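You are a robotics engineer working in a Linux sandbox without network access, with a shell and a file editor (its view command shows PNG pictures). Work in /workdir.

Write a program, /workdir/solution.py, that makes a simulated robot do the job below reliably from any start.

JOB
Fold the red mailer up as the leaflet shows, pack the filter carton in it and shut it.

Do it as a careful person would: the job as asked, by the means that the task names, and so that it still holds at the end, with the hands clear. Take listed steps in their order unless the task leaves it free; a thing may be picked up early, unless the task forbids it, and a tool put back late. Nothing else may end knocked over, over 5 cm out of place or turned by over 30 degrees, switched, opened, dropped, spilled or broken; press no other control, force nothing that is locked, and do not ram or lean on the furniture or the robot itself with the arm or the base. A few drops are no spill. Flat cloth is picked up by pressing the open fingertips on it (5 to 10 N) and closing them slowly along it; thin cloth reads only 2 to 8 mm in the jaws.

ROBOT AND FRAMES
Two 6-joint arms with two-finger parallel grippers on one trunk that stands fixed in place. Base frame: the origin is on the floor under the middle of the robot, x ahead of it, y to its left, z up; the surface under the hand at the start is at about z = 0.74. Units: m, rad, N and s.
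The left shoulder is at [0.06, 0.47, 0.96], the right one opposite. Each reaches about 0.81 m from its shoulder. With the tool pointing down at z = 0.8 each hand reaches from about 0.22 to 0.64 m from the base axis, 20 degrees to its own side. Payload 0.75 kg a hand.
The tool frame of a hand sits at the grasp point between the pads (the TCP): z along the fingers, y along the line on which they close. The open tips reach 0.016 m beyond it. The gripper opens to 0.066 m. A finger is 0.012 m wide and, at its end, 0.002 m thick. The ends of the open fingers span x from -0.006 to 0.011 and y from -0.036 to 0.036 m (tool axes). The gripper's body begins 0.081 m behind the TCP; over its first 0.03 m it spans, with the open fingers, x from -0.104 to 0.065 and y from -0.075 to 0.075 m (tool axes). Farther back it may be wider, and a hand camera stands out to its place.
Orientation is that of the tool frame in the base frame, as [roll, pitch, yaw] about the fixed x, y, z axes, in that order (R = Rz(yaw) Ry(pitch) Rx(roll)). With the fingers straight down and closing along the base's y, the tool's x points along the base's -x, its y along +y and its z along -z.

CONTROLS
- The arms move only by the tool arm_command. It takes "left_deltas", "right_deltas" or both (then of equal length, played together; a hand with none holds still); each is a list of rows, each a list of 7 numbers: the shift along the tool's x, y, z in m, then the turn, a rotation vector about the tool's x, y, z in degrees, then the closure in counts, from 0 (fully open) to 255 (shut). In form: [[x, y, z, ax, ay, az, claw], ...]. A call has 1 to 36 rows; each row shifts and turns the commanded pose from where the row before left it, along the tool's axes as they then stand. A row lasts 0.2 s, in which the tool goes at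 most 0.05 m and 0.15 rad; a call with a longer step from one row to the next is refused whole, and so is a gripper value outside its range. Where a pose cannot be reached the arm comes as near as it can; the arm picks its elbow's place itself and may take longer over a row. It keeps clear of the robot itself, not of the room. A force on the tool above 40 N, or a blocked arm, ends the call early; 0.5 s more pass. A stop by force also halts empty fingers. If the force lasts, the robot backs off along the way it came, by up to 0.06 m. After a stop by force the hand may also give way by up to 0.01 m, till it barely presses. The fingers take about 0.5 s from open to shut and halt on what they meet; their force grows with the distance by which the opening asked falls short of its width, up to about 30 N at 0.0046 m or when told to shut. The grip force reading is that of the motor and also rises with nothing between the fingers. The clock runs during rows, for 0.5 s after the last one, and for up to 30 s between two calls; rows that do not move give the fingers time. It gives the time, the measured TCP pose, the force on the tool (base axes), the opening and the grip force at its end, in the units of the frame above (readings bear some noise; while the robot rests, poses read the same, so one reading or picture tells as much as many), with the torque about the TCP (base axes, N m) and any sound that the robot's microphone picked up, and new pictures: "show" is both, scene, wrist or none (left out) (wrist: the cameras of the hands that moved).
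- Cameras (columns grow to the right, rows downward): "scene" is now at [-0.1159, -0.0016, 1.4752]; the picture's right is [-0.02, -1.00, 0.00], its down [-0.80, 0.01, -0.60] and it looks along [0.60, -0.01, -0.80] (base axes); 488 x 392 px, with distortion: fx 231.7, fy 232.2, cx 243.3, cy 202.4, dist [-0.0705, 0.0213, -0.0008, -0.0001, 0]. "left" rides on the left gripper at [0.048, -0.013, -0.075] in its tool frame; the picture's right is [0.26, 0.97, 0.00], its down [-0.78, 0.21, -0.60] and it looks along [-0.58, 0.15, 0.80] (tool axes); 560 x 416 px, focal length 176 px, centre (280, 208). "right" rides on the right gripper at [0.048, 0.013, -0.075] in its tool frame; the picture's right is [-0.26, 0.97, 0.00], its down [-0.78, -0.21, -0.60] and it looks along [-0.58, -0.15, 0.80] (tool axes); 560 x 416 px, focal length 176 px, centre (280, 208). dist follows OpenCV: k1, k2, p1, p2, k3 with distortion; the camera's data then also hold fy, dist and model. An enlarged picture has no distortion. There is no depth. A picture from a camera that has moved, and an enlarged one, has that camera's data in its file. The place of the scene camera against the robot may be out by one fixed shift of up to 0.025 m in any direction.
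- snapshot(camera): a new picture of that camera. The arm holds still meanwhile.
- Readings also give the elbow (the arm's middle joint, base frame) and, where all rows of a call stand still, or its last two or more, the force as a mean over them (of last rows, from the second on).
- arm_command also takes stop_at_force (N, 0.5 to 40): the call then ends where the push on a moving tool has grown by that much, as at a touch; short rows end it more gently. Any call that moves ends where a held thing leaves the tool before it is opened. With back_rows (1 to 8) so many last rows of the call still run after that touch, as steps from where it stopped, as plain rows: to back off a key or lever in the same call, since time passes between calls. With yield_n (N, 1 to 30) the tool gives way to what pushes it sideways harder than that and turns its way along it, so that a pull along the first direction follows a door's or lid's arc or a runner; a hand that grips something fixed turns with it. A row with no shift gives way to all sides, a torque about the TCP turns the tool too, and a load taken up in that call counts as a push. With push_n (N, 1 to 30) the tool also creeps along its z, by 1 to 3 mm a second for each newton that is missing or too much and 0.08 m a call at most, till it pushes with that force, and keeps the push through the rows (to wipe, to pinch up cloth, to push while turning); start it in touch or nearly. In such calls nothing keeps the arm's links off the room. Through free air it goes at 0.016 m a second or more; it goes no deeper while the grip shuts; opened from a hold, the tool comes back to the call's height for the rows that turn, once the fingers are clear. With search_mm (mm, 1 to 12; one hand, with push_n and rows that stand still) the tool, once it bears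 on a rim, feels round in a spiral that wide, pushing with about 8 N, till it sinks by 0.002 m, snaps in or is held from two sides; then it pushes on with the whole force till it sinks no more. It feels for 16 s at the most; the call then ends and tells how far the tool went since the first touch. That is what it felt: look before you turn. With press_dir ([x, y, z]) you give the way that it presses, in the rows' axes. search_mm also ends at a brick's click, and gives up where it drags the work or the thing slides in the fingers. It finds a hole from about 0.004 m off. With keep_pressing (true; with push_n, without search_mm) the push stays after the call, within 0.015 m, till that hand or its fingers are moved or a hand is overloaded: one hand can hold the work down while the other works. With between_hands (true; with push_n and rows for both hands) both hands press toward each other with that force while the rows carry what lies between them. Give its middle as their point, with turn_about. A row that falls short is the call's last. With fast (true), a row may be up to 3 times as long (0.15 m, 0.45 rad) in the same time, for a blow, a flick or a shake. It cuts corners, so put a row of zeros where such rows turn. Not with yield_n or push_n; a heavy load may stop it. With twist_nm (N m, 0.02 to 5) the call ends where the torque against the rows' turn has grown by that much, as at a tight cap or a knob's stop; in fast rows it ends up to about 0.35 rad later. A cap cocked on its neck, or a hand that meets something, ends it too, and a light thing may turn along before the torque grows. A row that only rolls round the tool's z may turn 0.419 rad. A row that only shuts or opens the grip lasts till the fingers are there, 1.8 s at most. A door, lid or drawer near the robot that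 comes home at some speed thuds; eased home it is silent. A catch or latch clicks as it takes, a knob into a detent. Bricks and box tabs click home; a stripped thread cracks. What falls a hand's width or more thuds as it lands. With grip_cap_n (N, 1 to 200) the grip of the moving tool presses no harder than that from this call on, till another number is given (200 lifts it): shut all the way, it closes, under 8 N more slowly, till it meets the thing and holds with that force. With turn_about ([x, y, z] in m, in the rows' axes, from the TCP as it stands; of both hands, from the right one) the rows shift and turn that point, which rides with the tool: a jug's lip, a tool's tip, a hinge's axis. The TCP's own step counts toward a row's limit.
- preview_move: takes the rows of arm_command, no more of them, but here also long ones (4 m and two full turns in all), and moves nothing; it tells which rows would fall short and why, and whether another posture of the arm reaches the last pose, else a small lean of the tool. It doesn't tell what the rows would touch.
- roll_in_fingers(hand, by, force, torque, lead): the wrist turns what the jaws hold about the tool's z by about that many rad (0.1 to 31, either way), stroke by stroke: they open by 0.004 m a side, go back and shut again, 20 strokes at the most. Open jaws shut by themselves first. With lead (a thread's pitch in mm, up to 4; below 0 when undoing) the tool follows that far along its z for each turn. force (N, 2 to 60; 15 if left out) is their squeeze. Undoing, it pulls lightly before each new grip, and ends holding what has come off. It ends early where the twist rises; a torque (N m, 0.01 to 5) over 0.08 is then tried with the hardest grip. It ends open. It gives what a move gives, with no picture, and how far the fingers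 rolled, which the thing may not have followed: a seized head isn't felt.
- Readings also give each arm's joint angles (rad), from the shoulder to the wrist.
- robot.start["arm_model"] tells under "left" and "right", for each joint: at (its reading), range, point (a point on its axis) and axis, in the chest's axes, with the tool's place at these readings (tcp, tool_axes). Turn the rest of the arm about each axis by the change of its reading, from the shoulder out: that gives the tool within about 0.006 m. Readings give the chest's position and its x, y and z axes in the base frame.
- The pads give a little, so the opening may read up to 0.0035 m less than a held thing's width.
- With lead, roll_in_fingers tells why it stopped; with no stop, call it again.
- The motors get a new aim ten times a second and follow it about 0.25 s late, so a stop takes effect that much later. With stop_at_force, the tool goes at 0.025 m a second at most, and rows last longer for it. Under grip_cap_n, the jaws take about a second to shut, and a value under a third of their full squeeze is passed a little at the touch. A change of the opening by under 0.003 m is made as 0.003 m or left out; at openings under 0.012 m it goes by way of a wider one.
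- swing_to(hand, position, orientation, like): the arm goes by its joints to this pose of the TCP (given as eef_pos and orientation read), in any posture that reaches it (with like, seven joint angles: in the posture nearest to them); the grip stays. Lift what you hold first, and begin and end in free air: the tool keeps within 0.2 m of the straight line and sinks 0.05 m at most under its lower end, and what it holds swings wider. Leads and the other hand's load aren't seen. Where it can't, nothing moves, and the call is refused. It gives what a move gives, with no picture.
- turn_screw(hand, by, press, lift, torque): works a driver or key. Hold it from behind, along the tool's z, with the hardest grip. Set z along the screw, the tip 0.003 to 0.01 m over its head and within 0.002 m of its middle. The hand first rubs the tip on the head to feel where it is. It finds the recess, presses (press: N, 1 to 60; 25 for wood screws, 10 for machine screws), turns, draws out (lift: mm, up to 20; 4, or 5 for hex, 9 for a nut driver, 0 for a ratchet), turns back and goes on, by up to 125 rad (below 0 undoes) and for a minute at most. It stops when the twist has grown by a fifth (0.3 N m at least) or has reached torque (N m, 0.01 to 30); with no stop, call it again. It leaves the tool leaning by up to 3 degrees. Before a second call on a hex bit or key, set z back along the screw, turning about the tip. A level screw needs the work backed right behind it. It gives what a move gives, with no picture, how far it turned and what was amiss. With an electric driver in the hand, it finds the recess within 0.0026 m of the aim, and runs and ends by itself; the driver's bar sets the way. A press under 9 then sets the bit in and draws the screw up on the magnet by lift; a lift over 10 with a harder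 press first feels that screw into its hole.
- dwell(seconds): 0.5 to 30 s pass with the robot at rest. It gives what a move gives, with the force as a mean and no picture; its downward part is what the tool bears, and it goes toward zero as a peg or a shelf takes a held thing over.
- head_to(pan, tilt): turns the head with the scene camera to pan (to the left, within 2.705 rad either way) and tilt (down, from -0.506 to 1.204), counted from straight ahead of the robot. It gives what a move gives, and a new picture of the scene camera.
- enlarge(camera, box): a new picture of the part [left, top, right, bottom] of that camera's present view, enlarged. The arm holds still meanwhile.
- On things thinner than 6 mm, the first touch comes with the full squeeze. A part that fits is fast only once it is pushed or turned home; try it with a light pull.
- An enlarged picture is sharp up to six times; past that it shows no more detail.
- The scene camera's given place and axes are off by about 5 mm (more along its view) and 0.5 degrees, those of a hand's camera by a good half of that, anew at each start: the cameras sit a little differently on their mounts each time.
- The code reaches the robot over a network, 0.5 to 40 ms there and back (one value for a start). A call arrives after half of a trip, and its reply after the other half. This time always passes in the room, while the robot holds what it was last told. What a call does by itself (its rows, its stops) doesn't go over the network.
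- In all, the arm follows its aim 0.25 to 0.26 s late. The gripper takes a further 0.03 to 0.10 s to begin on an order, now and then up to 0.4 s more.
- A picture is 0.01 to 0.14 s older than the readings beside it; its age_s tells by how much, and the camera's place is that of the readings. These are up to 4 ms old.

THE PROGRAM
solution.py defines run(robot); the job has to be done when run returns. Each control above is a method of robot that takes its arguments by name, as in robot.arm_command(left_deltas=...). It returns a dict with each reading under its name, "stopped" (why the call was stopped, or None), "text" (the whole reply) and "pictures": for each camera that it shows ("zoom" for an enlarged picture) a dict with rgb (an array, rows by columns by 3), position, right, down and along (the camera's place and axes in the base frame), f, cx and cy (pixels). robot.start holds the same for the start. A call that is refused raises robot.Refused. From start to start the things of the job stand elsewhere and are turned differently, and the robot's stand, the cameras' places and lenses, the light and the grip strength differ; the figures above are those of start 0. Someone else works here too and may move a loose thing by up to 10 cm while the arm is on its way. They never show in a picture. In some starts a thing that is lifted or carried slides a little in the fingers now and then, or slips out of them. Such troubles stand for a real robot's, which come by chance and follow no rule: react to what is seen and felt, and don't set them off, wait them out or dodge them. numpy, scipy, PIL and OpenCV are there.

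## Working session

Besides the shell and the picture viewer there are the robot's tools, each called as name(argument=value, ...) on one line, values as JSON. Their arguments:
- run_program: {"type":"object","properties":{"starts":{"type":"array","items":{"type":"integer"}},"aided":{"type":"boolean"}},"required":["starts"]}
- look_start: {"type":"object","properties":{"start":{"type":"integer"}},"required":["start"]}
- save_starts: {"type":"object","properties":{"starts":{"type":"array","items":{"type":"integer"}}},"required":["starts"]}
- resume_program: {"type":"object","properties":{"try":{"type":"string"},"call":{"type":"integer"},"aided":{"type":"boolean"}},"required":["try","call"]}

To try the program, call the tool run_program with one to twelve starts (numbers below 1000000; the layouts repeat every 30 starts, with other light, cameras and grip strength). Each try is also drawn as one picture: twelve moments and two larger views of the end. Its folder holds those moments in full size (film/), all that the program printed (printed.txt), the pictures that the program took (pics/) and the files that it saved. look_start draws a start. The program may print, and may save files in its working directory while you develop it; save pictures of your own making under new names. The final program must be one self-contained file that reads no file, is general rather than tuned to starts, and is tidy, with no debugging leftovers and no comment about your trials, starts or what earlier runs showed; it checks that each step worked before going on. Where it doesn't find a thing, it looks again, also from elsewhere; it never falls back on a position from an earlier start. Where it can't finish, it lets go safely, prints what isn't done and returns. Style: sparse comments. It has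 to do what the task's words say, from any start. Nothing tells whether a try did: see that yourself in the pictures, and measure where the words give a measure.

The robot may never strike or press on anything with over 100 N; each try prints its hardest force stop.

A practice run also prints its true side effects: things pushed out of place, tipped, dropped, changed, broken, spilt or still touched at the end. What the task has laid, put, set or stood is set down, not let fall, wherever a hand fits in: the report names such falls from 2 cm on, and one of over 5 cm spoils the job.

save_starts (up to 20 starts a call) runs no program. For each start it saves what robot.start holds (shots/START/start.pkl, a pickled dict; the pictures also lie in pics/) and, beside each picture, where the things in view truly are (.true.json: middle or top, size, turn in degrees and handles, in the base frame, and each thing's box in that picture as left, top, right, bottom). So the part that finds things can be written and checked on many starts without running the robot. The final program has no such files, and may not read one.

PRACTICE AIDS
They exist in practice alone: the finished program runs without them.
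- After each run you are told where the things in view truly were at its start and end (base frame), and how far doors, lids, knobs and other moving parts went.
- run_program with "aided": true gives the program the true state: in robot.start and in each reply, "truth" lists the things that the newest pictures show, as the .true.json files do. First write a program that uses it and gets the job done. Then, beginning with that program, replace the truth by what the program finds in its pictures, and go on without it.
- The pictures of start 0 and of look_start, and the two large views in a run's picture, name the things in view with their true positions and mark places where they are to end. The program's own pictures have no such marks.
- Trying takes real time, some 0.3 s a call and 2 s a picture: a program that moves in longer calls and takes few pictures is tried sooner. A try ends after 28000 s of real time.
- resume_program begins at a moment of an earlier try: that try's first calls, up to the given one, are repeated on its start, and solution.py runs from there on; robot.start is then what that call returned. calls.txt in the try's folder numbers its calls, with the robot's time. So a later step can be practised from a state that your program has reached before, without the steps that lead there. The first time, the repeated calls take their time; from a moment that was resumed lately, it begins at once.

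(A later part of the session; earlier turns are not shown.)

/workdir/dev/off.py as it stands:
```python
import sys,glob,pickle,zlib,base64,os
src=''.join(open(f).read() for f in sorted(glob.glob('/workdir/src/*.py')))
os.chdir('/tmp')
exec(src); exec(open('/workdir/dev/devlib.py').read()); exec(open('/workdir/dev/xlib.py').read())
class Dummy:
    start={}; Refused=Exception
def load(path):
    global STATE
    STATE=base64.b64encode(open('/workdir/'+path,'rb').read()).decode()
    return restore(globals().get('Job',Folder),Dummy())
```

```bash
cd /workdir && cat src/g_hands.py src/h_walls.py
```

```text
# ---------------------------------------------------------------- hands at the mailer

TURNING_PLACE = vec(380, 25, TABLE)
BLANK_MIDDLE = vec(0, 40, CARD)
DRAG_FORCE = 4.0


def heading(azimuth):
    return vec(cos(azimuth), sin(azimuth), 0)


def leaning(azimuth, lean, camera):
    """The axes of a hand that leans toward one azimuth, with its large camera toward another."""
    back = heading(azimuth) * sin(lean) + EZ * cos(lean)
    tip = about(heading(azimuth + 90), lean)
    return axes(-back, tip @ heading(camera + 90))


def mirrored(pose, side):
    flip = np.diag([side, 1.0, 1.0])
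    return Pose(flip @ pose.p, flip @ pose.R @ np.diag([1.0, side, 1.0]))


class Hands(Bench):
    """Moves that are given in the mailer's frame."""

    def at(self, point, R, side=1):
        """A pose at the mailer, given for its right side."""
        return self.mailer @ mirrored(Pose(point, R), side)

    def direction(self, v, side=1):
        return self.mailer.R @ (v * vec(side, 1, 1))

    def arm_at(self, side):
        return self.right if side > 0 else self.left

    def planned(self, arm):
        return arm.flange(arm.goal) @ arm.hand

    def reach(self, poses, gap, back=40.0, up=50.0):
        """Brings hands through free air to their poses."""
        for arm, pose in poses.items():
            arm.gap = gap
            self.travel(arm, arm.joints_for(pose.moved(EZ * up - pose.R[:, 2] * back)))
        self.move({arm: [Way(pose)] for arm, pose in poses.items()}, 90, free=True)

    def press(self, poses, gap, force, **approach):
        """Sets fingertips down and presses."""
        self.reach({arm: pose.moved(EZ * 8) for arm, pose in poses.items()}, gap, **approach)
        self.move({arm: [Way(pose, None, -EZ * force * part) for part in (0, 0.5, 1)] for arm, pose in poses.items()}, 40)

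    def leave(self, *arms, back=40.0, up=50.0, gap=None):
        paths = {}
        for arm in arms:
            here = self.planned(arm)
            paths[arm] = [Way(here, gap), Way(here.moved(EZ * 6 - here.R[:, 2] * 6)),
                          Way(here.moved(EZ * up - here.R[:, 2] * back))]
        self.move(paths, 120, free=True)

    def drag(self, goal):
        """One stroke with fingertips on the flat blank. It is turned only where it has room all round."""
        pivot = self.mailer(BLANK_MIDDLE)
        angle = wrap(goal.yaw - self.mailer.yaw)
        shift = ((TURNING_PLACE if abs(angle) > 20 else goal(BLANK_MIDDLE)) - pivot) * (1, 1, 0)
        if abs(angle) > 3 and np.linalg.norm(shift) < 35:
            angle /= np.ceil(abs(angle) / 62)
            angle += np.clip(angle, -14, 14)
            spots = {arm: pivot - arm.sign * 84 * heading(90 - angle / 2) for arm in self.arms}
        else:
            angle, shift = 0.0, shift + 5 * unit(shift)
            spots = {self.right if pivot[1] + shift[1] / 2 < 0 else self.left: pivot}
        poses = {arm: Pose(spot, leaning(-90 * arm.sign, 20, 0)) for arm, spot in spots.items()}
        self.press(poses, 0, DRAG_FORCE, back=0, up=60)
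        paths = {arm: [] for arm in poses}
        for arm, pose in poses.items():
            for part in np.linspace(0, 1, 7)[1:]:
                now, then = (pivot + p * shift + about(EZ, p * angle) @ (pose.p - pivot) for p in (part, part - 0.01))
                paths[arm].append(Way(Pose(now, pose.R), None, DRAG_FORCE * (0.55 * unit(now - then) - EZ)))
        self.move(paths, 80)
        self.leave(*poses, back=0, up=60)

    def steer(self, goal):
        """Slides the mailer to a pose, holding it by its upright front wall."""
        arm, wall = self.right, self.angles["front"]
        grip = Pose(placed(self.angles)["front"]((40, -HALF_Y - 34, 0)), leaning(-90, (90 - wall) / 2, 0))
        self.reach({arm: self.mailer @ grip}, 40, back=50, up=0)
        self.move({arm: [Way(self.mailer @ grip, 0)]}, grip_cap_n=15)
        self.note("gripped", arm)
        self.move({arm: [Way(self.mailer.toward(goal, part) @ grip) for part in np.linspace(0, 1, 7)[1:]]}, 90, free=True)
        self.note("steered", arm)
        last = goal @ grip
        self.move({arm: [Way(last, 30), Way(last), Way(last), Way(last.moved(-last.R[:, 2] * 60))]},
                  free=True, grip_cap_n=200)


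# ---------------------------------------------------------------- folding

def sprung(peak):
    """The angle by which a crease springs back."""
    return min(peak, 4.6 + 0.46 * peak, 68.0)


class Folder(Hands):
    def pry(self, arm, crease, azimuth, length, grip, camera, side=1, top=39):
        """Bends a flat flap up a little: one finger stands behind its crease, the other clamps its edge."""
        out, crease = heading(azimuth), vec(*crease, 0)

        def pose(point, tilt, across):
            return self.at(point - across * (out * cos(tilt) + EZ * sin(tilt)), leaning(azimuth, -tilt, camera), side)

        def outer(distance, z, tilt):
            return pose(crease + out * distance + EZ * z, tilt, gap / 2)

        gap, down = min(65.0, length + 9), -EZ * (grip + 2)
        self.reach({arm: outer(length + 6, 10, -8)}, gap)
        self.move({arm: [Way(outer(length + 6, 1, -8)), Way(outer(length + 6, 1, -8), None, -2 * EZ),
                         Way(outer(length - 1, 1, -8), None, self.direction(-2 * out - 2 * EZ, side)),
                         Way(outer(length - 1, 1, -2.4), None, down)]}, 25)
        self.move({arm: [Way(outer(length - 1, 1, -2.4), 0, down)]}, 20, grip_cap_n=grip)
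        self.note("clamped", arm)
        pivot = crease - out * 3 + EZ * (CARD + 1)
        path = [Way(pose(pivot, angle - 3, -length / 2 - 2), 0, down) for angle in np.linspace(3, top, 14)]
        self.move({arm: path}, 40)
        self.note("pried", arm)
        held = arm.width > length - 7
        last = path[-1].pose
        loose = last.moved(EZ * 3)
        self.move({arm: [Way(last, 0), Way(loose, gap), Way(loose), Way(loose),
                         Way(loose.moved(-last.R[:, 2] * 25 + self.direction(out * 3, side)))]}, 60)
        self.move({arm: [Way(Pose(last.p + EZ * 70, path[0].pose.R))]}, 120, free=True, grip_cap_n=200)
        return held

    def arc(self, side, x, angle, R, radius=46.0, force=0.06):
        """Closed fingers behind the front (-1) or the back wall (1) as it stands at an angle."""
        out = EY * side
        along, normal = out * cos(angle) + EZ * sin(angle), out * sin(angle) - EZ * cos(angle)
        slope = np.degrees(np.arctan2(-R[2, 2], -side * R[1, 2])) + 22
        face = along if angle > slope else out * cos(slope) + EZ * sin(slope)
        corner = vec(x, side * HALF_Y, CARD / 2) + along * WALL - face * (WALL - radius) + normal * CARD / 2
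        tip = corner + 2 * R[:, 1] * np.sign(R[:, 1] @ normal) + abs(R[:, 0] @ normal) * 4 * normal
        return Way(self.at(tip, R), 0, self.mailer.R @ normal * -force * sprung(angle) * 46 / radius)

    def set_crease(self, arm, arc, start, peak, wait=13):
        """Folds a flap past its place, waits for the crease to take, and lets it spring back."""
        self.move({arm: [arc(angle) for angle in np.linspace(start, peak - 12, 16)]}, 60)
        self.move({arm: [arc(angle) for angle in np.linspace(peak - 9, peak, 4)]}, 30)
        self.note("peak", arm)
        self.take(self.robot.dwell(seconds=wait))
        self.note("dwelt", arm)
        self.move({arm: [Way(arc(angle).pose) for angle in np.linspace(peak, 70, 8)]}, 90)
        self.note("released", arm)

    def fold_front(self, peak):
        self.press({self.left: self.at((-35, 25, CARD + 2), leaning(90, 30, 90))}, 60, 14)
        R = leaning(-85, 35, 0)
        self.reach({self.right: self.at((-35, -116, 4), R)}, 0)
        self.move({self.right: [Way(self.at((-35, -102, 3), R))]}, 40)
        self.set_crease(self.right, lambda angle: self.arc(-1, -35, angle, R), 15, peak)
        self.leave(self.left, self.right)

    def fold_back(self, peak):
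        self.press({self.right: self.at((131, -15, CARD + 1), leaning(-12, 36, -90))}, 0, 16)

        def way(x, y, z, lean):
            return Way(self.at((x, y, z), leaning(90, lean, 0)))

        self.reach({self.left: way(-20, 262, 5, 45).pose}, 0)
        self.move({self.left: [way(-20, 246, 3, 45)]}, 40)
        self.move({self.left: [way(-20, 240, 28, 55), way(-20, 222, 40, 63), way(-15, 190, 48, 66), way(-10, 160, 58, 72),
                               way(0, 130, 68, 78), way(10, 100, 68, 78), way(20, 80, 62, 72)]}, 60)

        def arc(angle):
            return self.arc(1, 30, angle, leaning(90, np.interp(angle, (70, 150), (68, 48)), 0), 64)

        self.set_crease(self.left, arc, 80, peak)
        self.leave(self.left, self.right, back=70, up=20)

    def hold_floor(self, side):
        """The hand of one side presses the floor down."""
        self.press({self.arm_at(side): self.at((25, -16, CARD + 1), leaning(0, 18, -90), side)}, 0, 12, back=70, up=10)

    def fold_ear(self, side, end, peak, radius=31.0, height=28.0):
        """Sweeps the front (-1) or the back ear (1) of one side in."""
        arm = self.arm_at(side)
        wall = self.angles["front" if end < 0 else "back"]
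        hinge = vec(85, end * (HALF_Y + height * cos(wall)), height)

        def arc(angle):
            azimuth = np.interp(angle, (0, 140), (10, -22) if end > 0 else (-5, 0))
            R = leaning(azimuth, np.interp(angle, (0, 140), (45, 52 if end > 0 else 47)), azimuth - 90)
            along, normal = vec(cos(angle), -end * sin(angle), 0), vec(sin(angle), end * cos(angle), 0)
            tip = hinge + along * radius + normal * (CARD / 2 + 5 * abs(R[:, 0] @ normal) + 2 * abs(R[:, 1] @ normal))
            return Way(self.at(tip, R, side), 0, self.direction(-0.025 * sprung(max(angle, 0)) * normal, side))

        self.reach({arm: arc(-25).pose}, 0, back=40, up=0)
        self.note("at ear", arm)
        self.set_crease(arm, arc, -10, peak)
        self.leave(arm, back=50, up=0)

    def straighten(self, side, end):
        """Pushes the front (-1) or the back wall (1) upright, till its ears stand on the floor."""
        arm, R = self.arm_at(side), leaning(0, 46, -90)
        stroke = ((100, 112, 100), (100, 48, 100)) if end > 0 else ((70, -84, 38), (70, -58, 38))
        away, home = (self.at(point, R, side) for point in stroke)
        self.reach({arm: away}, 0, back=50, up=0)
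        self.move({arm: [Way(home, None, self.direction(-end * EY))]}, 40)
        self.note("upright", arm)
        self.move({arm: [Way(away)]}, 90)
        self.leave(arm, back=50, up=0)

    def roll_side(self, side, y=-17.0):
        """Raises an outer wall and rolls the inner wall over it, with one finger on each."""
        arm = self.arm_at(side)

        def way(outer, top, inner, lean, gap, radius=37.0, force=0.0):
            frame = placed({("outer", 1): outer, ("top", 1): top, ("inner", 1): inner})["inner", 1]
            R = leaning(0, lean, np.interp(outer, (0, 58), (-145, -90)))
            tip = frame((148.2 + radius, y, -CARD / 2 - 1))
            if outer + top + inner < 95:
                tip = frame((199.3, y, 0)) + vec(3, 0, -11)
            push = self.direction(force * frame.R[:, 2], side)
            return Way(self.at(tip + gap / 2 * R[:, 1], R, side), gap, push)

        R = leaning(0, 28, -145)
        self.reach({arm: self.at((213, y, 4), R, side)}, 0)
        self.move({arm: [Way(self.at((203, y, 3), R, side), None, self.direction(-2 * EX, side))]}, 40)
        self.note("under", arm)
        for stage in ([(6, 20, 6, 28, 0), (14, 22, 8, 28, 0), (24, 24, 9, 27, 0)], [(36, 26, 10, 26, 0), (48, 28, 10, 24, 0)],
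                      [(60, 30, 11, 21, 15, 41), (72, 32, 12, 19, 35, 39)], [(84, 36, 13, 18, 50, 37, 1), (90, 46, 15, 18, 58, 37, 1)],
                      [(90, 60, 17, 18, 60, 37, 2)], [(90, 75, 18, 18, 56, 37, 2)], [(90, 90, 19, 18, 48, 37, 2)]):
            self.move({arm: [way(*s) for s in stage]}, 40)
            self.note("roll %s" % (stage[-1],), arm)
        self.move({self.other(arm): [Way(self.planned(self.other(arm)))]})
        self.leave(self.other(arm), back=90, up=0)
        down = [(90, 90, 34, 14, 40, 37, 2), (90, 90, 49, 9, 33, 37, 2), (90, 90, 64, 4, 24, 37, 1), (90, 90, 77, 0, 16, 37)]
        for stage in down:
            self.move({arm: [way(*stage)]}, 30)
            self.note("roll %s" % (stage,), arm)
        home = self.at((85, y, 18), leaning(0, 0, -90), side)
        self.move({arm: [Way(home, 0)]}, 30, grip_cap_n=200)
        self.note("pressed", arm)
        self.move({arm: [Way(home, 20), Way(home)]}, 30)
        self.note("eased", arm)
        back = [way(*s[:4], s[4] + 12) for s in down[::-1] + [(90, 90, 15, 16, 50), (80, 75, 15, 16, 54), (65, 60, 15, 16, 54)]]
        self.move({arm: back}, 60)
        self.note("free", arm)
        self.leave(arm, back=50, up=10)
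```

```bash
cd /workdir && cat src/d_vision.py src/e_bench.py
```

```text
# ---------------------------------------------------------------- pictures

class View:
    """A picture without distortion, and the camera that took it."""

    def __init__(self, picture, pose=None):
        self.rgb = cv2.GaussianBlur(picture["rgb"].astype(np.float32), (0, 0), 0.7)
        self.red = self.rgb[..., 0] - 1.25 * self.rgb[..., 1]
        self.f, self.centre = picture["f"], vec(picture["cx"], picture["cy"]) - 0.5
        R = Rotation.from_matrix(np.column_stack([picture[k] for k in ("right", "down", "along")])).as_matrix()
        self.told = Pose(1000 * vec(*picture["position"]), R)
        self.pose = pose or self.told

    def pixels(self, local):
        return self.centre + self.f * local[..., :2] / np.maximum(local[..., 2:], 1.0)

    def project(self, points):
        return self.pixels(self.pose.inv()(points))

    @staticmethod
    def sample(image, uv):
        return ndimage.map_coordinates(image, [uv[..., 1], uv[..., 0]], order=1, cval=np.nan)

    def from_above(self, xs, ys, z):
        grid = np.stack([*np.meshgrid(xs, ys), np.full((len(ys), len(xs)), z)], -1)
        uv = self.project(grid).astype(np.float32)
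        return cv2.remap(self.rgb, uv[..., 0], uv[..., 1], cv2.INTER_LINEAR)

    def steps(self, image, uv, normals, reach):
        """How much an image falls at each half pixel along the normals, and how bright it is to either side."""
        line = uv[:, None] + np.arange(-reach - 3, reach + 3.1, 0.5)[:, None] * normals[:, None]
        values, light = self.sample(image, line), np.nan_to_num(self.sample(self.rgb[..., 0], line))
        return np.nan_to_num(values[:, 5:-7] - values[:, 7:-5]), light[:, :-12], light[:, 12:]

    def card_edges(self, uv, normals, reach):
        fall, inside, outside = self.steps(self.red, uv, normals, reach)
        return fall * (outside > 0.7 * inside)  # a black finger in front of the card makes no edge

    def finger_edges(self, uv, normals, reach):
        return self.steps(-self.rgb[..., 0], uv, normals, reach)[0]


def outward_normals(uv):
    along = uv[:, 1] - uv[:, 0]
    normals = np.c_[along[:, 1], -along[:, 0]]
    normals /= np.maximum(np.linalg.norm(normals, axis=1, keepdims=True), 1e-9)
    return normals * np.where(((uv[:, 2] - uv[:, 0]) * normals).sum(1) < 0, -1, 1)[:, None]


def strongest(profiles, reach):
    """The offset in pixels and the height of each profile's peak."""
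    i, k = np.arange(len(profiles)), np.clip(profiles.argmax(1), 1, profiles.shape[1] - 2)
    a, b, c = profiles[i, k - 1], profiles[i, k], profiles[i, k + 1]
    return 0.5 * (k + np.clip(0.5 * (a - c) / np.minimum(a - 2 * b + c, -1e-6), -1, 1)) - reach, b


Fit = namedtuple("Fit", "x hits information")


def fit_edges(view, edges, model, spread, reaches, start=None):
    """Finds the x for which model(x), rim points in the camera's frame, lies on the picture's edges."""
    spread = np.asarray(spread, float)
    x = np.zeros(len(spread)) if start is None else np.array(start, float)
    for reach in reaches:
        local = model(x)
        uv = view.pixels(local)
        normals = outward_normals(uv)
        offset, height = strongest(edges(uv[:, 0], normals, reach), reach)
        seen = (height > max(4.0, 0.25 * np.percentile(height, 90))) & (local[:, 0, 2] > 20)
        J = np.stack([((view.pixels(model(x + d)[:, 0]) - uv[:, 0]) * normals).sum(1) / d.sum()
                      for d in np.diag(spread * 1e-3)], 1)
        step, scale = np.zeros(len(x)), max(reach / 6, 0.5)
        for _ in range(8):
            weight = seen / (1 + ((offset - J @ step) / scale) ** 2) / scale**2
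            information = J.T @ (J * weight[:, None])
            step = np.linalg.solve(information + np.diag(spread**-2), J.T @ (weight * offset) - x / spread**2)
        x = x + step
    return Fit(x, seen & (np.abs(offset - J @ step) < 1.0), information)


def wood_or_red(rgb):
    """1 for red card, -1 for the bench and other bright things, 0 for what is dark or unseen."""
    r, g = rgb[..., 0], rgb[..., 1]
    red = (r > 1.75 * g) & (r > 30)
    bright = ~red & (r > 0.7 * np.median(r[red])) if red.any() else ~red
    return red.astype(np.float32) - bright


def shadow(angles, pose, eye, origin, cell, size):
    """The mailer's outline as it is seen from the eye against the bench."""
    mask = np.zeros((size, size), np.uint8)
    for name, frame in placed(angles).items():
        corners = (pose @ frame)(np.c_[PANELS[name].corners, np.zeros(len(PANELS[name].corners))])
        flat = eye + (corners - eye) * ((TABLE - eye[2]) / (corners[:, 2:] - eye[2]))
        cv2.fillPoly(mask, [np.round(((flat[:, :2] - origin) / cell + size // 2) * 8).astype(np.int32)], 1, shift=3)
    return mask


def search_mailer(view, angles, around, yaws, reach):
    """The pose on the bench at which the mailer's outline covers the red best, and how well."""
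    cell, size = 3.0, 201
    half = size // 2 + int(reach / cell)
    ticks = np.arange(-half, half + 1) * cell
    ground = wood_or_red(view.from_above(around[0] + ticks, around[1] + ticks, TABLE))
    best = (-np.inf, None)
    for yaw in yaws:
        mask = shadow(angles, on_table(*around[:2], yaw), view.pose.p, around[:2], cell, size)
        border = cv2.dilate(mask, np.ones((9, 9), np.uint8)) - mask
        scores = cv2.matchTemplate(ground, mask.astype(np.float32) - border, cv2.TM_CCORR)
        _, score, _, at = cv2.minMaxLoc(scores)
        shift = (vec(*at) - int(reach / cell)) * cell
        best = max(best, (score / mask.sum(), on_table(*(around[:2] + shift), yaw)), key=lambda b: b[0])
    return best


def camera_from_blank(view, mailer, spread, reaches):
    """The camera's pose from the outline of the flat blank."""
    local = (view.pose.inv() @ mailer)(FLAT_RIM)
    fit = fit_edges(view, view.card_edges, lambda x: small_pose(x).inv()(local), spread, reaches)
    return view.pose @ small_pose(fit.x), fit


def blank_from_camera(view, mailer, reaches):
    def model(x):
        return (view.pose.inv() @ mailer @ Pose((x[0], x[1], 0), about(EZ, x[2])))(FLAT_RIM)

    fit = fit_edges(view, view.card_edges, model, (20, 20, 10), reaches)
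    return mailer @ Pose((*fit.x[:2], 0), about(EZ, fit.x[2])), fit


def fit_arm(arm, shots, mailer, mount):
    """Fits the arm's stand, its joint offsets and its camera's mount to pictures of the flat blank."""
    spread = np.r_[[15] * 3, np.radians([0.7] * 3), np.radians([1, 1, 1, 3, 3, 3]), [5] * 3, np.radians([1] * 3)]
    floor = np.diag(np.r_[[0.3] * 3, np.radians([0.06] * 3)] ** 2)

    def adopt(x):
        arm.stand = Pose(mailer.p) @ small_pose(x[:6]) @ Pose(-mailer.p)
        arm.offsets, arm.lens = x[6:12], mount @ small_pose(x[12:])

    def misses(x):
        adopt(x)
        return np.concatenate([w @ ((arm.flange(q) @ arm.lens).inv() @ seen).twist() for q, seen, w in found]
                              + [x / spread])

    x, found = np.zeros(18), []
    wide, narrow = (30, 30, 20, 20, 12, 8, 5, 3, 3), (12, 8, 5, 3, 3)
    for reaches in (wide, wide, narrow):
        adopt(x)
        found = []
        for q, view in shots:
            view.pose = arm.flange(q) @ arm.lens
            seen, fit = camera_from_blank(view, mailer, np.r_[[15] * 3, np.radians([5] * 3)], reaches)
            if fit.hits.sum() > 100:
                cover = 4 * np.linalg.inv(fit.information + 1e-6 * np.eye(6)) + floor
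                found.append((q, seen, np.linalg.cholesky(np.linalg.inv(cover)).T))
        if len(found) < 3:
            return False
        x = least_squares(misses, x, x_scale=spread, loss="soft_l1", max_nfev=25).x
    left_over = np.linalg.norm(misses(x)[:-18].reshape(-1, 6), axis=1)
    arm.quality = np.round(left_over, 1)
    return np.sum(left_over < 7) >= 6


def fit_fingers(arm, views, mount):
    """Finds the fingertips against the hand's camera."""
    view = views[0]
    view.rgb = np.median([v.rgb for v in views], axis=0)
    local, points = mount.inv(), finger_rim()
    fit = fit_edges(view, view.finger_edges, lambda x: local(points + x), [4] * 3, (12, 12, 8, 5, 3, 3))
    arm.hand = arm.lens @ local @ Pose(fit.x) @ TIP
    return fit.hits.mean() > 0.7


# ---------------------------------------------------------------- finding things

class Bench(Rig):
    """The robot with what it knows of its own errors and of the things in front of it."""

    def __init__(self, robot):
        super().__init__(robot)
        self.eye, self.mailer, self.angles = None, None, {}
        self.scene = None

    def clearance(self, arm):
        """A function that tells how far the arm at some joints is from the mailer, the other arm and the bench."""
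        other = self.other(arm)
        things = list(other.hull(other.goal, other.gap))
        if self.mailer is not None:
            things += [(self.mailer @ frame)(FACES[name]) for name, frame in placed(self.angles).items()]
        tree = cKDTree(np.concatenate(things))

        def measure(q):
            points = np.concatenate(arm.hull(q, arm.gap))
            beside = (points[:, 0] < 235) | (np.abs(points[:, 1]) > 200)
            height = points[:, 2] - TABLE - np.where(beside, 35, 0) - np.where(points[:, 0] > 590, 200, 0)
            return min(tree.query(points, distance_upper_bound=40)[0].min(), height.min(), 1000 * arm.margin(q) - 30)

        return measure

    def travel(self, arm, goal, **options):
        """Takes an arm to the given joints, lifting it and turning it aside as far as that is needed."""
        measure = self.clearance(arm)
        enough = min(25.0, measure(arm.goal), measure(goal)) - 3
        best = (-np.inf, None)
        for aside, lift in sorted(np.ndindex(5, 4), key=sum):
            detour = 0.14 * vec(-aside, -lift, 0, 0, 0, 0)
            route = [arm.goal + detour, goal + detour, goal] if detour.any() else [goal]
            best = max(best, (min(map(measure, between([arm.goal, *route], 0.06))), route), key=lambda b: b[0])
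            if best[0] >= enough:
                break
        return self.swing(arm, best[1], **options)

    def park(self, *arms, gap=None):
        for arm in arms:
            arm.gap = arm.gap if gap is None else gap
            self.travel(arm, arm.joints_for(Pose((300, -arm.sign * 300, TABLE + 200), DOWN)))

    def zoom(self, centre, radius):
        """An enlarged picture of the scene camera round a point."""
        local = (self.eye or self.scene.told).inv()(centre)
        u, v = self.scene.pixels(local)
        rows, columns = self.scene.red.shape
        half = np.clip(self.scene.f * radius / local[2], rows / 12, rows / 2) * vec(columns / rows, 1)
        middle = np.clip((u, v), half, vec(columns, rows) - half)
        box = [int(round(e)) for e in (*(middle - half), *(middle + half))]
        return View(self.robot.enlarge(camera="scene", box=box)["pictures"]["zoom"], self.eye)

    def find_blank(self):
        """Finds the flat blank and sets the scene camera right by it."""
        for pan, tilt in ((0.0, 0.98), (0.3, 0.9), (-0.3, 0.9)):
            self.scene = View(self.take(self.robot.head_to(pan=pan, tilt=tilt))["pictures"]["scene"])
            self.eye = None
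            middle = vec(400, 0, TABLE)
            score, pose = search_mailer(self.zoom(middle, 380), {}, middle, np.arange(-180, 180, 4), 280)
            if score < 0.6:
                continue
            view = self.zoom(pose((0, 50, 0)), 220)
            pose, _ = blank_from_camera(view, pose, (16, 12, 8, 6))
            eye, fit = camera_from_blank(view, pose, np.r_[[25] * 3, np.radians([1.5] * 3)], (10, 8, 5, 3, 3, 3))
            if fit.hits.mean() > 0.55:
                self.eye, self.mailer = eye, pose
                return
        raise Failure("the flat mailer was not found")

    def blank_has_moved(self):
        view = self.zoom(self.mailer((0, 50, 0)), 220)
        pose, fit = blank_from_camera(view, self.mailer, (5, 3, 3))
        return fit.hits.mean() < 0.4 or np.abs(pose(FLAT_RIM[:, 0]) - self.mailer(FLAT_RIM[:, 0])).max() > 1.0

    def calibrate(self, arm):
        """Looks at the blank from several postures to learn where the fingertips truly are."""
        target = self.mailer((0, 30, 0))
        home = np.degrees(np.arctan2(*(arm.shoulder - target)[1::-1]))
        shots = []
        for side, lean, distance, roll in ((0, 20, 150, 1.6), (45, 35, 130, 1.0), (55, 15, 110, 0.3),
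                                           (10, 5, 120, -0.6), (-10, 30, 140, -1.5), (-55, 20, 110, -0.9),
                                           (-50, 40, 150, 0.0), (-20, 45, 160, 0.9), (0, 25, 100, 0.1)):
            for ease in (0, 8, 16):
                heading = home - arm.sign * side
                back = vec(sin(lean + ease) * cos(heading), sin(lean + ease) * sin(heading), cos(lean + ease))
                q = arm.joints_for(Pose(target + distance * back, axes(-back, EY)))
                q[5] = roll
                if arm.margin(q) > 0.12:
                    reply = self.travel(arm, q, show="wrist")
                    view = View(reply["pictures"][arm.name])
                    mount = arm.tcp.inv() @ view.told
                    shots.append((arm.q, view))
                    break
        self.park(arm)
        return fit_arm(arm, shots, self.mailer, mount) and fit_fingers(arm, [view for _, view in shots], mount)

    def get_bearings(self):
        self.park(*self.arms, gap=OPEN)
        self.find_blank()
        for arm in self.arms:
            for _ in range(3):
                good = self.calibrate(arm)
                if self.blank_has_moved():
                    self.refind_blank()
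                elif good:
                    break
            else:
                raise Failure(f"the {arm.name} hand could not be measured against the mailer")

    def refind_blank(self):
        middle = self.mailer.p
        score, pose = search_mailer(self.zoom(middle, 380), {}, middle, np.arange(-180, 180, 4), 200)
        self.mailer, fit = blank_from_camera(self.zoom(pose((0, 50, 0)), 220), pose, (16, 12, 8, 5, 3, 3))
        if fit.hits.mean() < 0.4:
            raise Failure("the flat mailer was lost from sight")
```

```bash
cd /workdir && cat dev/devlib.py dev/xlib.py dev/x2.py dev/dry.py dev/search.py; cat runs/031_start19/log.txt | cut -c1-220
```

```text
# ---- dev only
import pickle, base64, zlib, time, traceback
np.set_printoptions(precision=1, suppress=True, linewidth=200)
_LOG = open('log.txt', 'w')
def log(*a): print(*a, file=_LOG, flush=True)
class Spy:
    def __init__(s, robot, n=0):
        s.robot, s.start, s.n, s.Refused, s.truth, s.hist = robot, robot.start, n, robot.Refused, {}, []
        s.fresh = set(); s.note(robot.start)
    def note(s, r):
        if 'truth' in r:
            s.fresh = {t['name'] for t in r['truth']}
            s.truth.update({t['name']: t for t in r['truth']})
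    def __getattr__(s, name):
        def call(**kw):
            r = getattr(s.robot, name)(**kw); s.n += 1; s.note(r)
            for k in r:
                if 'sound' in k or 'hear' in k or 'micro' in k: log('   SOUND', s.n, k, r[k])
            if r.get('stopped'): log('   STOPPED', s.n, r['stopped'])
            return r
        return call
def true_name(k):
    if isinstance(k, str): return 'red mailer ' + {'front': 'front wall', 'back': 'back wall', 'lid': 'lid', 'tuck': 'tuck flap'}[k]
    return 'red mailer ' + ('left ' if k[1] < 0 else 'right ') + {'outer': 'outer wall', 'top': 'wall top', 'inner': 'inner wall', 'wing': 'lid wing'}.get(k[0], k[0])
def short(k): return k if isinstance(k, str) else ('L' if k[1] < 0 else 'R') + k[0].replace('front ', 'f').replace('back ', 'b')
def true_angles(b):
    return {k: b.robot.truth[true_name(k)]['now'] for k in PANELS if k != 'floor' and true_name(k) in b.robot.truth}
def true_pose(b):
    m = b.robot.truth['red mailer']; return on_table(1000 * m['centre'][0], 1000 * m['centre'][1], m['yaw'])
def tr(b, tag=''):
    m = b.robot.truth.get('red mailer')
    if m: log(f'[{b.robot.n}] {tag} | box', np.array(m['centre']) * 1000, m['yaw'], m['tilt'], '' if 'red mailer' in b.robot.fresh else '(old)',
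        ' '.join(f"{short(k)}={v:.0f}{'' if true_name(k) in b.robot.fresh else '?'}" for k, v in true_angles(b).items() if abs(v) > 1))
def where(b, arm, tag=''):
    g = arm.flange(arm.goal) @ arm.hand; B = b.mailer.inv()
    log(f'[{b.robot.n}] {tag} {arm.name} at', B(arm.pose.p), 'err', B.R @ (arm.pose.p - g.p), 'F', b.reply[arm.name + '_force'], 'w %.1f' % arm.width)
def checkpoint(b, name):
    r, rep = b.robot, b.reply; b.robot = None; b.reply = {k: v for k, v in rep.items() if k not in ('pictures', 'truth')}
    keep = {k: getattr(b.scene, k) for k in ('rgb', 'red')}; b.scene.rgb = None; b.scene.red = np.zeros(keep['red'].shape, bool)
    def plain(o):
        if isinstance(o, Arm): return ('@armref', o.name)
        if isinstance(o, Pose): return ('@pose', o.p, o.R)
        if isinstance(o, View): return ('@view', plain(o.__dict__))
        if isinstance(o, dict): return {k: plain(v) for k, v in o.items()}
        if isinstance(o, (list, tuple)) and type(o) in (list, tuple): return type(o)(plain(v) for v in o)
        return o
    st = (plain(b.__dict__), {a.name: plain(a.__dict__) for a in b.arms}, r.n, r.truth)
    open(f'ck_{name}.pkl', 'wb').write(zlib.compress(pickle.dumps(st)))
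    b.robot, b.reply = r, rep; b.scene.__dict__.update(keep); log(f'== checkpoint {name} at call {r.n}, t={rep.get("time_s")}')
def restore(cls, robot):
    d, arms, n, truth = pickle.loads(zlib.decompress(base64.b64decode(STATE)))
    spy = Spy(robot, n); spy.truth = {**truth, **spy.truth}
    b = cls.__new__(cls); A = {k: Arm.__new__(Arm) for k in arms}
    def live(o):
        if isinstance(o, tuple) and o and isinstance(o[0], str) and o[0][:1] == '@':
            if o[0] == '@armref': return A[o[1]]
            if o[0] == '@pose': return Pose(o[1], o[2])
            v = View.__new__(View); v.__dict__.update(live(o[1])); return v
        if isinstance(o, dict): return {k: live(v) for k, v in o.items()}
        if type(o) in (list, tuple): return type(o)(live(v) for v in o)
        return o
    for k in arms: A[k].__dict__.update(live(arms[k]))
    b.__dict__.update(live(d)); b.robot = spy
    return b
def run(robot):
    t0 = time.time(); cls = globals().get('Job', Folder)
    b = restore(cls, robot) if STATE else cls(Spy(robot))
    try: experiment(b)
    except Exception: log(traceback.format_exc()[-1200:]); print('EXC')
    log('done: calls', b.robot.n, 'real %.0f' % (time.time() - t0))
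def look(b, tag, P=(0, 30, 30), r=230):
    v = b.zoom(b.mailer(P), r); tr(b, tag); return v
def ang(b, k): return b.robot.truth[true_name(k)]['now']
def sync(b):
    """take the mailer's pose from the truth (shifted into my frame)"""
    t = true_pose(b)
    if not hasattr(b, 'shift'): b.shift = b.mailer @ t.inv()
    b.mailer = b.shift @ t; b.angles = true_angles(b)
DRY = False
def note(b, tag, arm=None):
    if DRY: return
    m = b.robot.truth['red mailer']; txt = ''
    if arm:
        g = b.planned(arm); B = b.mailer.inv()
        txt = f"{arm.name[0]} {B(arm.pose.p)} err{B.R @ (arm.pose.p - g.p)} F{B.R @ vec(*b.reply[arm.name + '_force'])} w{arm.width:.1f}"
    t = b.mailer.inv() @ b.shift @ true_pose(b); now = true_angles(b); old = getattr(b, 'noted', {}); b.noted = {**now, **{k: v for k, v in old.items() if abs(now[k] - v) < 1}}
    log(f"[{b.robot.n}] {tag} {txt} | d{t.p[:2]} {t.yaw:.0f} z{m['centre'][2]*1000-740:.0f} t{m['tilt']}", ' '.join(f"{short(k)}={v:.0f}" for k, v in now.items() if abs(v - old.get(k, 0)) >= 1))
Rig.note = note
def bring(b, goal):
    go = b.steer if b.angles.get('front', 0) > 50 else b.drag
    if DRY: go(goal); b.mailer = goal; b.park(*b.arms); return
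    for k in range(6):
        if abs(wrap(goal.yaw - b.mailer.yaw)) < 5 and np.linalg.norm(goal.p - b.mailer.p) < 12: break
        go(goal); look(b, 'stroke'); sync(b)
    b.park(*b.arms)
def experiment(b):
    L, R = b.left, b.right
    bring(b, on_table(372, -50, 0))
    log(b.pry(R, (-45, -51.5), -90, 53, 19, 0)); b.park(R); look(b, 'pried'); sync(b); b.angles['front'] = 14
    b.fold_front(140); b.park(R); look(b, 'front done'); sync(b); b.angles['front'] = 84
    log(b.pry(L, (-20, 204.3), 90, 46.5, 18, 0)); b.park(L); look(b, 'pried'); sync(b)
    bring(b, on_table(345, -35, -32)); checkpoint(b, 'front')
    b.fold_back(147); b.angles['back'] = 82; b.park(L, R); look(b, 'back done'); sync(b); checkpoint(b, 'back')
    bring(b, on_table(408, 10, -90)); checkpoint(b, 'C')
    for side in (1, -1):
        log(b.pry(b.arm_at(side), (141.4, -17), 0, 57.9, 15, -90, side, 37)); b.park(b.arm_at(side))
    look(b, 'pried'); sync(b); checkpoint(b, 'pried')
    for side in (1, -1):
        b.hold_floor(-side)
        for end in (-1, 1):
            b.fold_ear(side, end, 142); b.angles[('front ear' if end < 0 else 'back ear'), side] = 85
        if side < 0:
            b.straighten(side, 1); b.straighten(side, -1)
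        b.leave(b.arm_at(-side), back=80, up=10)
        b.park(L, R)
    look(b, 'ears'); sync(b)
    checkpoint(b, 'ears')
    b.hold_floor(-1); b.roll_side(1)
    b.park(L, R); look(b, 'side', r=160); sync(b); checkpoint(b, 'side')
import sys
exec(open('/workdir/dev/off.py').read())
from scipy.spatial import cKDTree
exec(open('/workdir/'+sys.argv[1]).read())
def cloud(arm): return arm.hull(arm.goal,arm.gap)
def card_dist(b,pts,angles):
    best=(1e9,None); L=b.mailer.inv()(pts)
    for name,fr in placed(angles).items():
        l=fr.inv()(L); poly=np.array(PANELS[name].corners,np.float32)
        lo,hi=poly.min(0),poly.max(0)
        near=np.linalg.norm(np.c_[np.maximum(0,np.maximum(lo-l[:,:2],l[:,:2]-hi)),l[:,2]],axis=1)
        for i in np.argsort(near)[:25]:
            d=np.hypot(max(0,-cv2.pointPolygonTest(poly,(float(l[i,0]),float(l[i,1])),True)),l[i,2])-CARD/2
            if d<best[0]: best=(d,name)
    return best
b=load(sys.argv[2]); cls=type(b)
log=lambda *a: print(*a); tr=where=lambda *a,**k: None; look=lambda *a,**k: None; sync=lambda *a: None; checkpoint=lambda *a: None; ang=lambda *a: 0
import inspect
def play(self,steps,free,lead=False,**o):
    n=len(next(iter(steps.values()))); hh=1e9; txt=''; st={a:dict(m=9,dq=0,z=1e9,x=1e9,c=(1e9,None),f=(1e9,None)) for a in steps}
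    for k in range(n):
        for a,p in steps.items():
            s=st[a]; s['m']=min(s['m'],a.margin(p[k][0]),abs(p[k][0][4])-0.15); s['dq']=max(s['dq'],np.abs(p[k][0]-a.goal).max())
            a.goal=a.q=p[k][0]; a.gap=p[k][1]; a.push=p[k][2]; a.width=max(a.gap,52)
        if k%2==0 or k==n-1:
            C={a:cloud(a) for a in self.arms}
            hh=min(hh,cKDTree(np.concatenate(C[self.left])).query(np.concatenate(C[self.right]))[0].min())
            for a in steps:
                s=st[a]; body=C[a][1]; s['z']=min(s['z'],body[:,2].min()-TABLE); low=np.concatenate(C[a]); low=low[low[:,2]<TABLE+60]
                if len(low): s['x']=min(s['x'],low[:,0].min())
                s['c']=min(s['c'],card_dist(self,body,self.angles),key=lambda v:v[0]); s['f']=min(s['f'],card_dist(self,C[a][0],self.angles),key=lambda v:v[0])
    who='/'.join(f.function for f in inspect.stack()[2:4][::-1])
    for a,s in st.items():
        txt+=f" | {a.name[0]} m={s['m']:.2f}{'!!' if s['m']<.12 else ''} dq={s['dq']:.2f}{'!!' if s['dq']>.35 else ''} z={s['z']:.0f} x={min(s['x'],999):.0f} body={s['c'][0]:.0f}{short(s['c'][1])} fing={s['f'][0]:.0f}{short(s['f'][1])} q={np.round(a.goal[3:],1)}"
    if len(sys.argv)<4 or '!!' in txt or hh<15: print(f"{who[-22:]:22} n={n} hh={hh:.0f}{txt}")
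    self.reply={'left_gripper_force':0,'right_gripper_force':0}
cls.play=play; b.robot.__dict__['Refused']=Exception; b.robot.__dict__['dwell']=lambda **k: None; cls.take=lambda s,r: r; DRY=True
experiment(b)
# offline: rate(b, arm, poses, angles_list, gap, skip) -> clearances of a path
import sys
exec(open('/workdir/dev/off.py').read())
FINE={n:face(n,3.0) for n in PANELS}
_T={}
def tree(b,angles,skip=()):
    key=(tuple(sorted(map(str,angles.items()))),str(skip),tuple(b.mailer.p),b.mailer.yaw)
    if key not in _T: _T[key]=cKDTree(np.concatenate([(b.mailer@f)(FINE[n]) for n,f in placed(angles).items() if n not in skip]))
    return _T[key]
def rate(b,arm,poses,angles,gap=0,skip=(),others=None):
    q=READY; r=dict(body=99,fing=99,z=999,x=999,m=9,q5=9,hh=99); gaps=np.broadcast_to(gap,len(poses))
    ot=cKDTree(others) if others is not None else None
    for P,A,g in zip(poses,angles if isinstance(angles,list) else [angles]*len(poses),gaps):
        q=arm.joints_for(P,q); f,h=arm.hull(q,g)
        r['body']=min(r['body'],tree(b,A).query(h,distance_upper_bound=60)[0].min()-1.4)
        r['fing']=min(r['fing'],tree(b,A,skip).query(f,distance_upper_bound=60)[0].min()-1.4)
        r['z']=min(r['z'],h[:,2].min()-TABLE); a=np.r_[f,h]; low=a[a[:,2]<TABLE+60]
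        if len(low): r['x']=min(r['x'],low[:,0].min())
        r['m']=min(r['m'],arm.margin(q)); r['q5']=min(r['q5'],q[4])
        if ot: r['hh']=min(r['hh'],ot.query(a,distance_upper_bound=99)[0].min())
    r['q']=np.round(q[3:],1); return r
def show(r): return ' '.join(f"{k}={v:.2f}" if k in('m','q5') else f"{k}={v}" if k=='q' else f"{k}={v:.0f}" for k,v in r.items())
def score(r,zmin=25): return min(r['body']/15,r['fing']/6,(r['z']-zmin+15)/15,r['m']/.2,(r['q5']-.15)/.3,(r['x']-220)/20,r['hh']/20)
[81] stroke | box [370. -37. 742.] -4.0 0  
[87] clamped r [-44.3 -76.1   1.7] err[ 0.7 -3.5 -0.6] F[-2.1 -6.9 22.5] w57.4 | d[ 0. -0.] -0 z1 t0 
[88] pried r [-44.9 -71.7  18.7] err[ 0.1 -0.1 -1.7] F[ -2.7 -13.   21.4] w49.6 | d[-0.1  2. ] -0 z1 t0 front=37
True
[92] pried | box [370. -33. 742.] -4.0 0  front=13
[100] peak r [-34.  -19.8  30.9] err[ 1.1 -0.9 -0.1] F[ -5.6 -12.3   7.9] w0.0 | d[0.9 1.1] 1 z1 t0 front=140 Lfear=-8 Rfear=-8
[101] dwelt r [-33.8 -18.   29.5] err[ 1.3  0.9 -1.5] F[-2.1 -8.5  5.8] w0.0 | d[0.9 1.1] 1 z1 t0 front=142 Lfear=-17 Rfear=-17
[102] released r [-33.5 -70.   41.2] err[ 1.5  1.  -1.6] F[ 3.2  3.7 -2.8] w0.0 | d[0.9 1.1] 1 z1 t0 front=85 Lfear=-4 Rfear=-4
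[105] front done | box [371. -32. 742.] -3.0 0  front=85 Lfear=-4 Rfear=-4
[109] clamped l [-21.  224.2   1.9] err[-1.   2.1 -0.2] F[-4.4  5.1 17.4] w53.2 | d[0. 0.] -0 z2 t0 
[110] pried l [-20.9 223.   16.9] err[-0.9  1.2 -1.6] F[-2.9  8.4 19.2] w44.0 | d[ 0.1 -1. ] -0 z2 t0 tuck=37
True
[114] pried | box [372. -37. 742.] -3.0 0  front=84 tuck=14 Lfear=-4 Rfear=-4
[117] gripped r [ 38.8 -53.3  32.4] err[-1.2  1.6 -2.8] F[-0.8 -0.3  5.3] w1.7 | d[-0.1  1. ] -0 z2 t0 front=86 tuck=14
[118] steered r [-22.9 -57.5  33.8] err[ 1.3  0.7 -1.4] F[ 3.9  5.2 -2.4] w2.2 | d[-32.5   8.3] -28 z2 t1 
[120] stroke | box [340. -27. 742.] -31.0 0  front=85 tuck=14? Lfear=-4 Rfear=-4
== checkpoint front at call 122, t=231.7
[131] peak l [31.6  0.7 43.9] err[1.6 3.5 5.1] F[-7.7  6.8  7.5] w0.0 | d[-0.2 -3.6] 2 z2 t0 front=84 back=139 lid=5 tuck=15 Lbear=-4 Rbear=-5 Rtop=1
[132] dwelt l [31.9 -2.  41.2] err[1.9 0.8 2.3] F[-3.6  3.8  6. ] w0.0 | d[-0.2 -3.6] 2 z2 t0 back=142 Lbear=-13 Rbear=-13
[133] released l [31.2 74.6 60.8] err[ 1.2 -0.8  1.6] F[-3.1 -0.9  2.5] w0.0 | d[-0.2 -3.6] 2 z2 t0 back=84 lid=2 Lbear=-1 Rbear=-1
[137] back done | box [339. -30. 742.] -29.0 0  front=84 back=84? lid=2 tuck=15 Lfear=-4 Rfear=-5 Rtop=1
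== checkpoint back at call 137, t=285.3
[140] gripped r [ 38.2 -54.4  34. ] err[-1.8  0.6 -1.2] F[ 0.1 -0.6  3. ] w2.5 | d[0. 0.] -0 z1 t0 front=85
[141] steered r [ 3.7 11.4 35.5] err[ 0.6 -0.4  0.3] F[ 0.3 -7.5  0.9] w2.5 | d[31. 72.] -60 z2 t1 back=82
[143] stroke | box [401.  19. 741.] -89.0 0  front=85 back=82 lid=1 tuck=15 Lfear=-4 Rfear=-5 Rtop=1
== checkpoint C at call 145, t=300.6
[149] clamped r [168.2 -17.4   2.2] err[ 2.4 -0.4 -0.2] F[ 5.5 -2.5 17. ] w63.3 | d[-0.  0.] -0 z2 t0 
[150] pried r [165.8 -18.   18.3] err[ 1.8 -1.  -2.7] F[ 9.  -3.1 15.1] w52.9 | d[-0.  0.] -0 z2 t0 Rtop=4 Rinner=35
True
[157] clamped l [-173.2  -14.4    3.5] err[-7.4  2.6  1.1] F[-9.  -1.6 18.1] w0.0 | d[24.1  4.6] -0 z2 t0 front=84 back=78 lid=0 Rtop=0 Rinner=13
[158] pried l [-163.3  -26.5    6.6] err[  0.8  -9.5 -14.4] F[-4.6 -3.7  1.2] w0.0 | d[26.   1.5] 2 z1 t0 
False
[162] pried | box [406. -19. 741.] -87.0 0  front=84? back=77? tuck=15? Lfear=-4 Rfear=-5 Rinner=13
== checkpoint pried at call 162, t=354.1
[167] at ear r [110.7 -73.5  27.6] err[ 0.4 -0.2 -0.4] F[ 2.2 -2.7  2.6] w0.0 | d[0. 0.] -0 z1 t0 
[169] peak r [ 63.2 -32.3  27.9] err[-1.2 -1.9 -0.1] F[1.1 2.8 1.1] w0.0 | d[ 1.  -0.1] -0 z1 t0 front=74 Rfear=142
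[170] dwelt r [ 64.5 -34.6  25.1] err[ 0.1 -4.2 -2.9] F[0.2 1.1 0.7] w0.0 | d[ 1.  -0.1] -0 z1 t0 Rfear=146
[171] released r [100.7 -26.   27.4] err[ 1.2  0.6 -0.6] F[-1.5  4.1 -4.2] w0.0 | d[ 1.  -0.1] -0 z1 t0 Rfear=87
[174] at ear r [109.9  75.6  29.2] err[-0.4 -1.1  1.2] F[ 1.8 -5.9  2.2] w0.0 | d[ 1.  -0.1] -0 z1 t0 
[176] peak r [63.6 36.1 27.3] err[ 0.   1.5 -0.7] F[ 3.6 -4.2  2.6] w0.0 | d[ 1.  -0.1] -0 z1 t0 back=71 Rbear=142
[177] dwelt r [61.6 37.5 27.5] err[-2.   2.8 -0.5] F[ 1.6 -1.7  1.2] w0.0 | d[ 1.  -0.1] -0 z1 t0 Rbear=146
[178] released r [100.3  30.5  27.5] err[ 0.3  0.4 -0.5] F[ 2.1 -3.7  2.5] w0.0 | d[ 1.  -0.1] -0 z1 t0 Rbear=87
[187] at ear l [-110.7  -72.7   29.7] err[-0.4  0.6  1.7] F[-2.7 -1.5  3.2] w0.0 | d[1.1 0.9] -0 z1 t0 Lfear=-2
[189] peak l [-62.1 -31.4  29.3] err[ 2.3 -1.   1.3] F[-3.  -1.4  3.3] w0.0 | d[1.1 0.9] -0 z1 t0 Lfear=139
[190] dwelt l [-60.1 -31.1  28.9] err[ 4.3 -0.7  0.9] F[-2.2 -0.   2.1] w0.0 | d[0.1 1. ] -0 z1 t0 Lfear=142
[191] released l [-99.4 -26.7  26.5] err[ 0.2 -0.2 -1.5] F[ 3.1  3.4 -2.9] w0.0 | d[0.1 1. ] -0 z1 t0 Lfear=84
[194] at ear l [-109.7   77.1   30.2] err[0.6 0.4 2.2] F[-2.3 -3.9  1.8] w0.0 | d[0.1 1. ] -0 z1 t0 
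[196] peak l [-63.1  35.   29.4] err[0.5 0.3 1.4] F[-5.1 -3.1  3.3] w0.0 | d[0.1 1. ] -0 z1 t0 Lbear=137
[197] dwelt l [-62.1  35.6  29.1] err[1.5 0.9 1.1] F[-1.6 -0.8  2.1] w0.0 | d[0.1 1. ] -0 z1 t0 Lbear=140
[198] released l [-100.8   29.3   27.9] err[-0.8 -0.8 -0.1] F[-2.4 -3.   2.5] w0.0 | d[0.1 1. ] -0 z1 t0 Lbear=83
[202] upright l [-101.    48.6   97.1] err[-1.   0.6 -2.9] F[ 3.4  6.8 -1.8] w0.0 | d[0.1 1. ] -0 z1 t0 back=92 lid=4 Lwing=17
[207] upright l [-68.7 -59.8  38.9] err[ 1.3 -1.8  0.9] F[-3.8 -7.   4.9] w0.0 | d[0.1 1. ] -0 z1 t0 front=93 back=84 lid=2 Lwing=4
[213] ears | box [407. -19. 741.] -87.0 0  front=85? back=84? lid=2? tuck=15 Lfear=84 Lbear=83? Lwing=4 Rfear=87 Rbear=87 Rinner=12
== checkpoint ears at call 213, t=523.4
[219] under r [202.4 -16.5   3.2] err[-0.6  0.5  0.2] F[ 7.3 -7.3  8. ] w0.0 | d[0. 0.] -0 z1 t0 front=85
[220] roll (24, 24, 9, 27, 0) r [173.9 -15.1  58.6] err[ 1.7  1.9 -1.2] F[ 0.6  0.5 -3.5] w0.0 | d[0. 0.] -0 z1 t0 Router=18 Rtop=12 Rinner=31
[221] roll (48, 28, 10, 24, 0) r [135.7 -16.1  86.7] err[ 3.6  0.9 -0.6] F[ 3.9 -2.1  0.2] w0.0 | d[0. 0.] -0 z1 t0 Router=39 Rtop=14 Rinner=38
[222] roll (72, 32, 12, 19, 35, 39) r [105.6 -15.9  90.3] err[0.9 1.1 1.5] F[ 4.7 -4.6  2.4] w34.7 | d[0. 0.] -0 z1 t0 Router=66 Rinner=44
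[223] roll (90, 46, 15, 18, 58, 37, 1) r [ 78.2 -16.7  72.3] err[-1.7  0.3  2.2] F[ 2.6 -3.6  3.3] w58.0 | d[0. 0.] -0 z1 t0 Rfear=89 Rbear=89 Router=88 Rinner=53
[224] roll (90, 60, 17, 18, 60, 37, 2) r [ 74.2 -16.   60.3] err[-1.3  1.   1.2] F[ 2.8 -2.8  4.1] w61.0 | d[0. 0.] -0 z1 t0 Rinner=68
[225] roll (90, 75, 18, 18, 56, 37, 2) r [ 71.9 -15.8  48.2] err[0.5 1.2 0.3] F[ 4.3 -3.7  2.6] w56.0 | d[0. 0.] -0 z1 t0 Rinner=85
[226] roll (90, 90, 19, 18, 48, 37, 2) r [ 69.3 -16.3  37. ] err[ 0.6  0.7 -0.1] F[ 3.3 -3.8  2.8] w48.2 | d[0. 0.] -0 z1 t0 Router=90 Rinner=100
[229] roll (90, 90, 34, 14, 40, 37, 2) r [ 70.5 -15.7  30.9] err[1.5 1.3 0.2] F[ 4.7 -4.3  2.6] w40.3 | d[-4.9  1.3] -0 z1 t0 back=83 Router=86 Rtop=13 Rinner=119
[230] roll (90, 90, 49, 9, 33, 37, 2) r [ 72.7 -15.3  25.2] err[ 0.8  1.7 -0.2] F[ 4.1 -4.   2.6] w31.9 | d[-4.   0.2] -0 z1 t0 Router=89 Rtop=11 Rinner=133
[231] roll (90, 90, 64, 4, 24, 37, 1) r [ 75.  -15.1  23.3] err[-0.3  1.9  2. ] F[ 5.  -5.6  4. ] w24.6 | d[-2.9  1.2] 1 z1 t0 Rfear=90 Router=90 Rtop=15 Rinner=137
[232] roll (90, 90, 77, 0, 16, 37) r [ 76.6 -14.7  22.4] err[-2.4  2.3  3.6] F[ 4.2 -4.   4.3] w18.2 | d[-5.   0.3] 1 z3 t1 Rtop=30 Rinner=132
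[233] pressed r [ 83.4 -14.6  22.2] err[-1.6  2.4  4.2] F[-4.   3.5  0.1] w9.2 | d[-1.9  1.1] 1 z3 t1 Rbear=90 Rtop=52 Rinner=125
[234] eased r [ 83.9 -14.3  22.2] err[-1.1  2.7  4.2] F[-3.9  3.1 -0.3] w20.2 | d[3.  0.8] 1 z2 t0 Router=89 Rtop=42 Rinner=119
[235] free r [112.2 -14.7  70.8] err[ 0.4  2.3 -0.7] F[-4.1  5.1 -2.3] w65.8 | d[-5.9  2.3] -0 z1 t0 Rfear=87 Rbear=87 Router=48 Rtop=22 Rinner=72
[239] side | box [409. -13. 741.] -87.0 0  front=85? back=83? lid=1? tuck=15? Lfear=84 Lbear=83 Lwing=4 Rfear=87 Rbear=87 Router=48 Rtop=22 Rinner=72
== checkpoint side at call 239, t=574.1
done: calls 239 real 659
```

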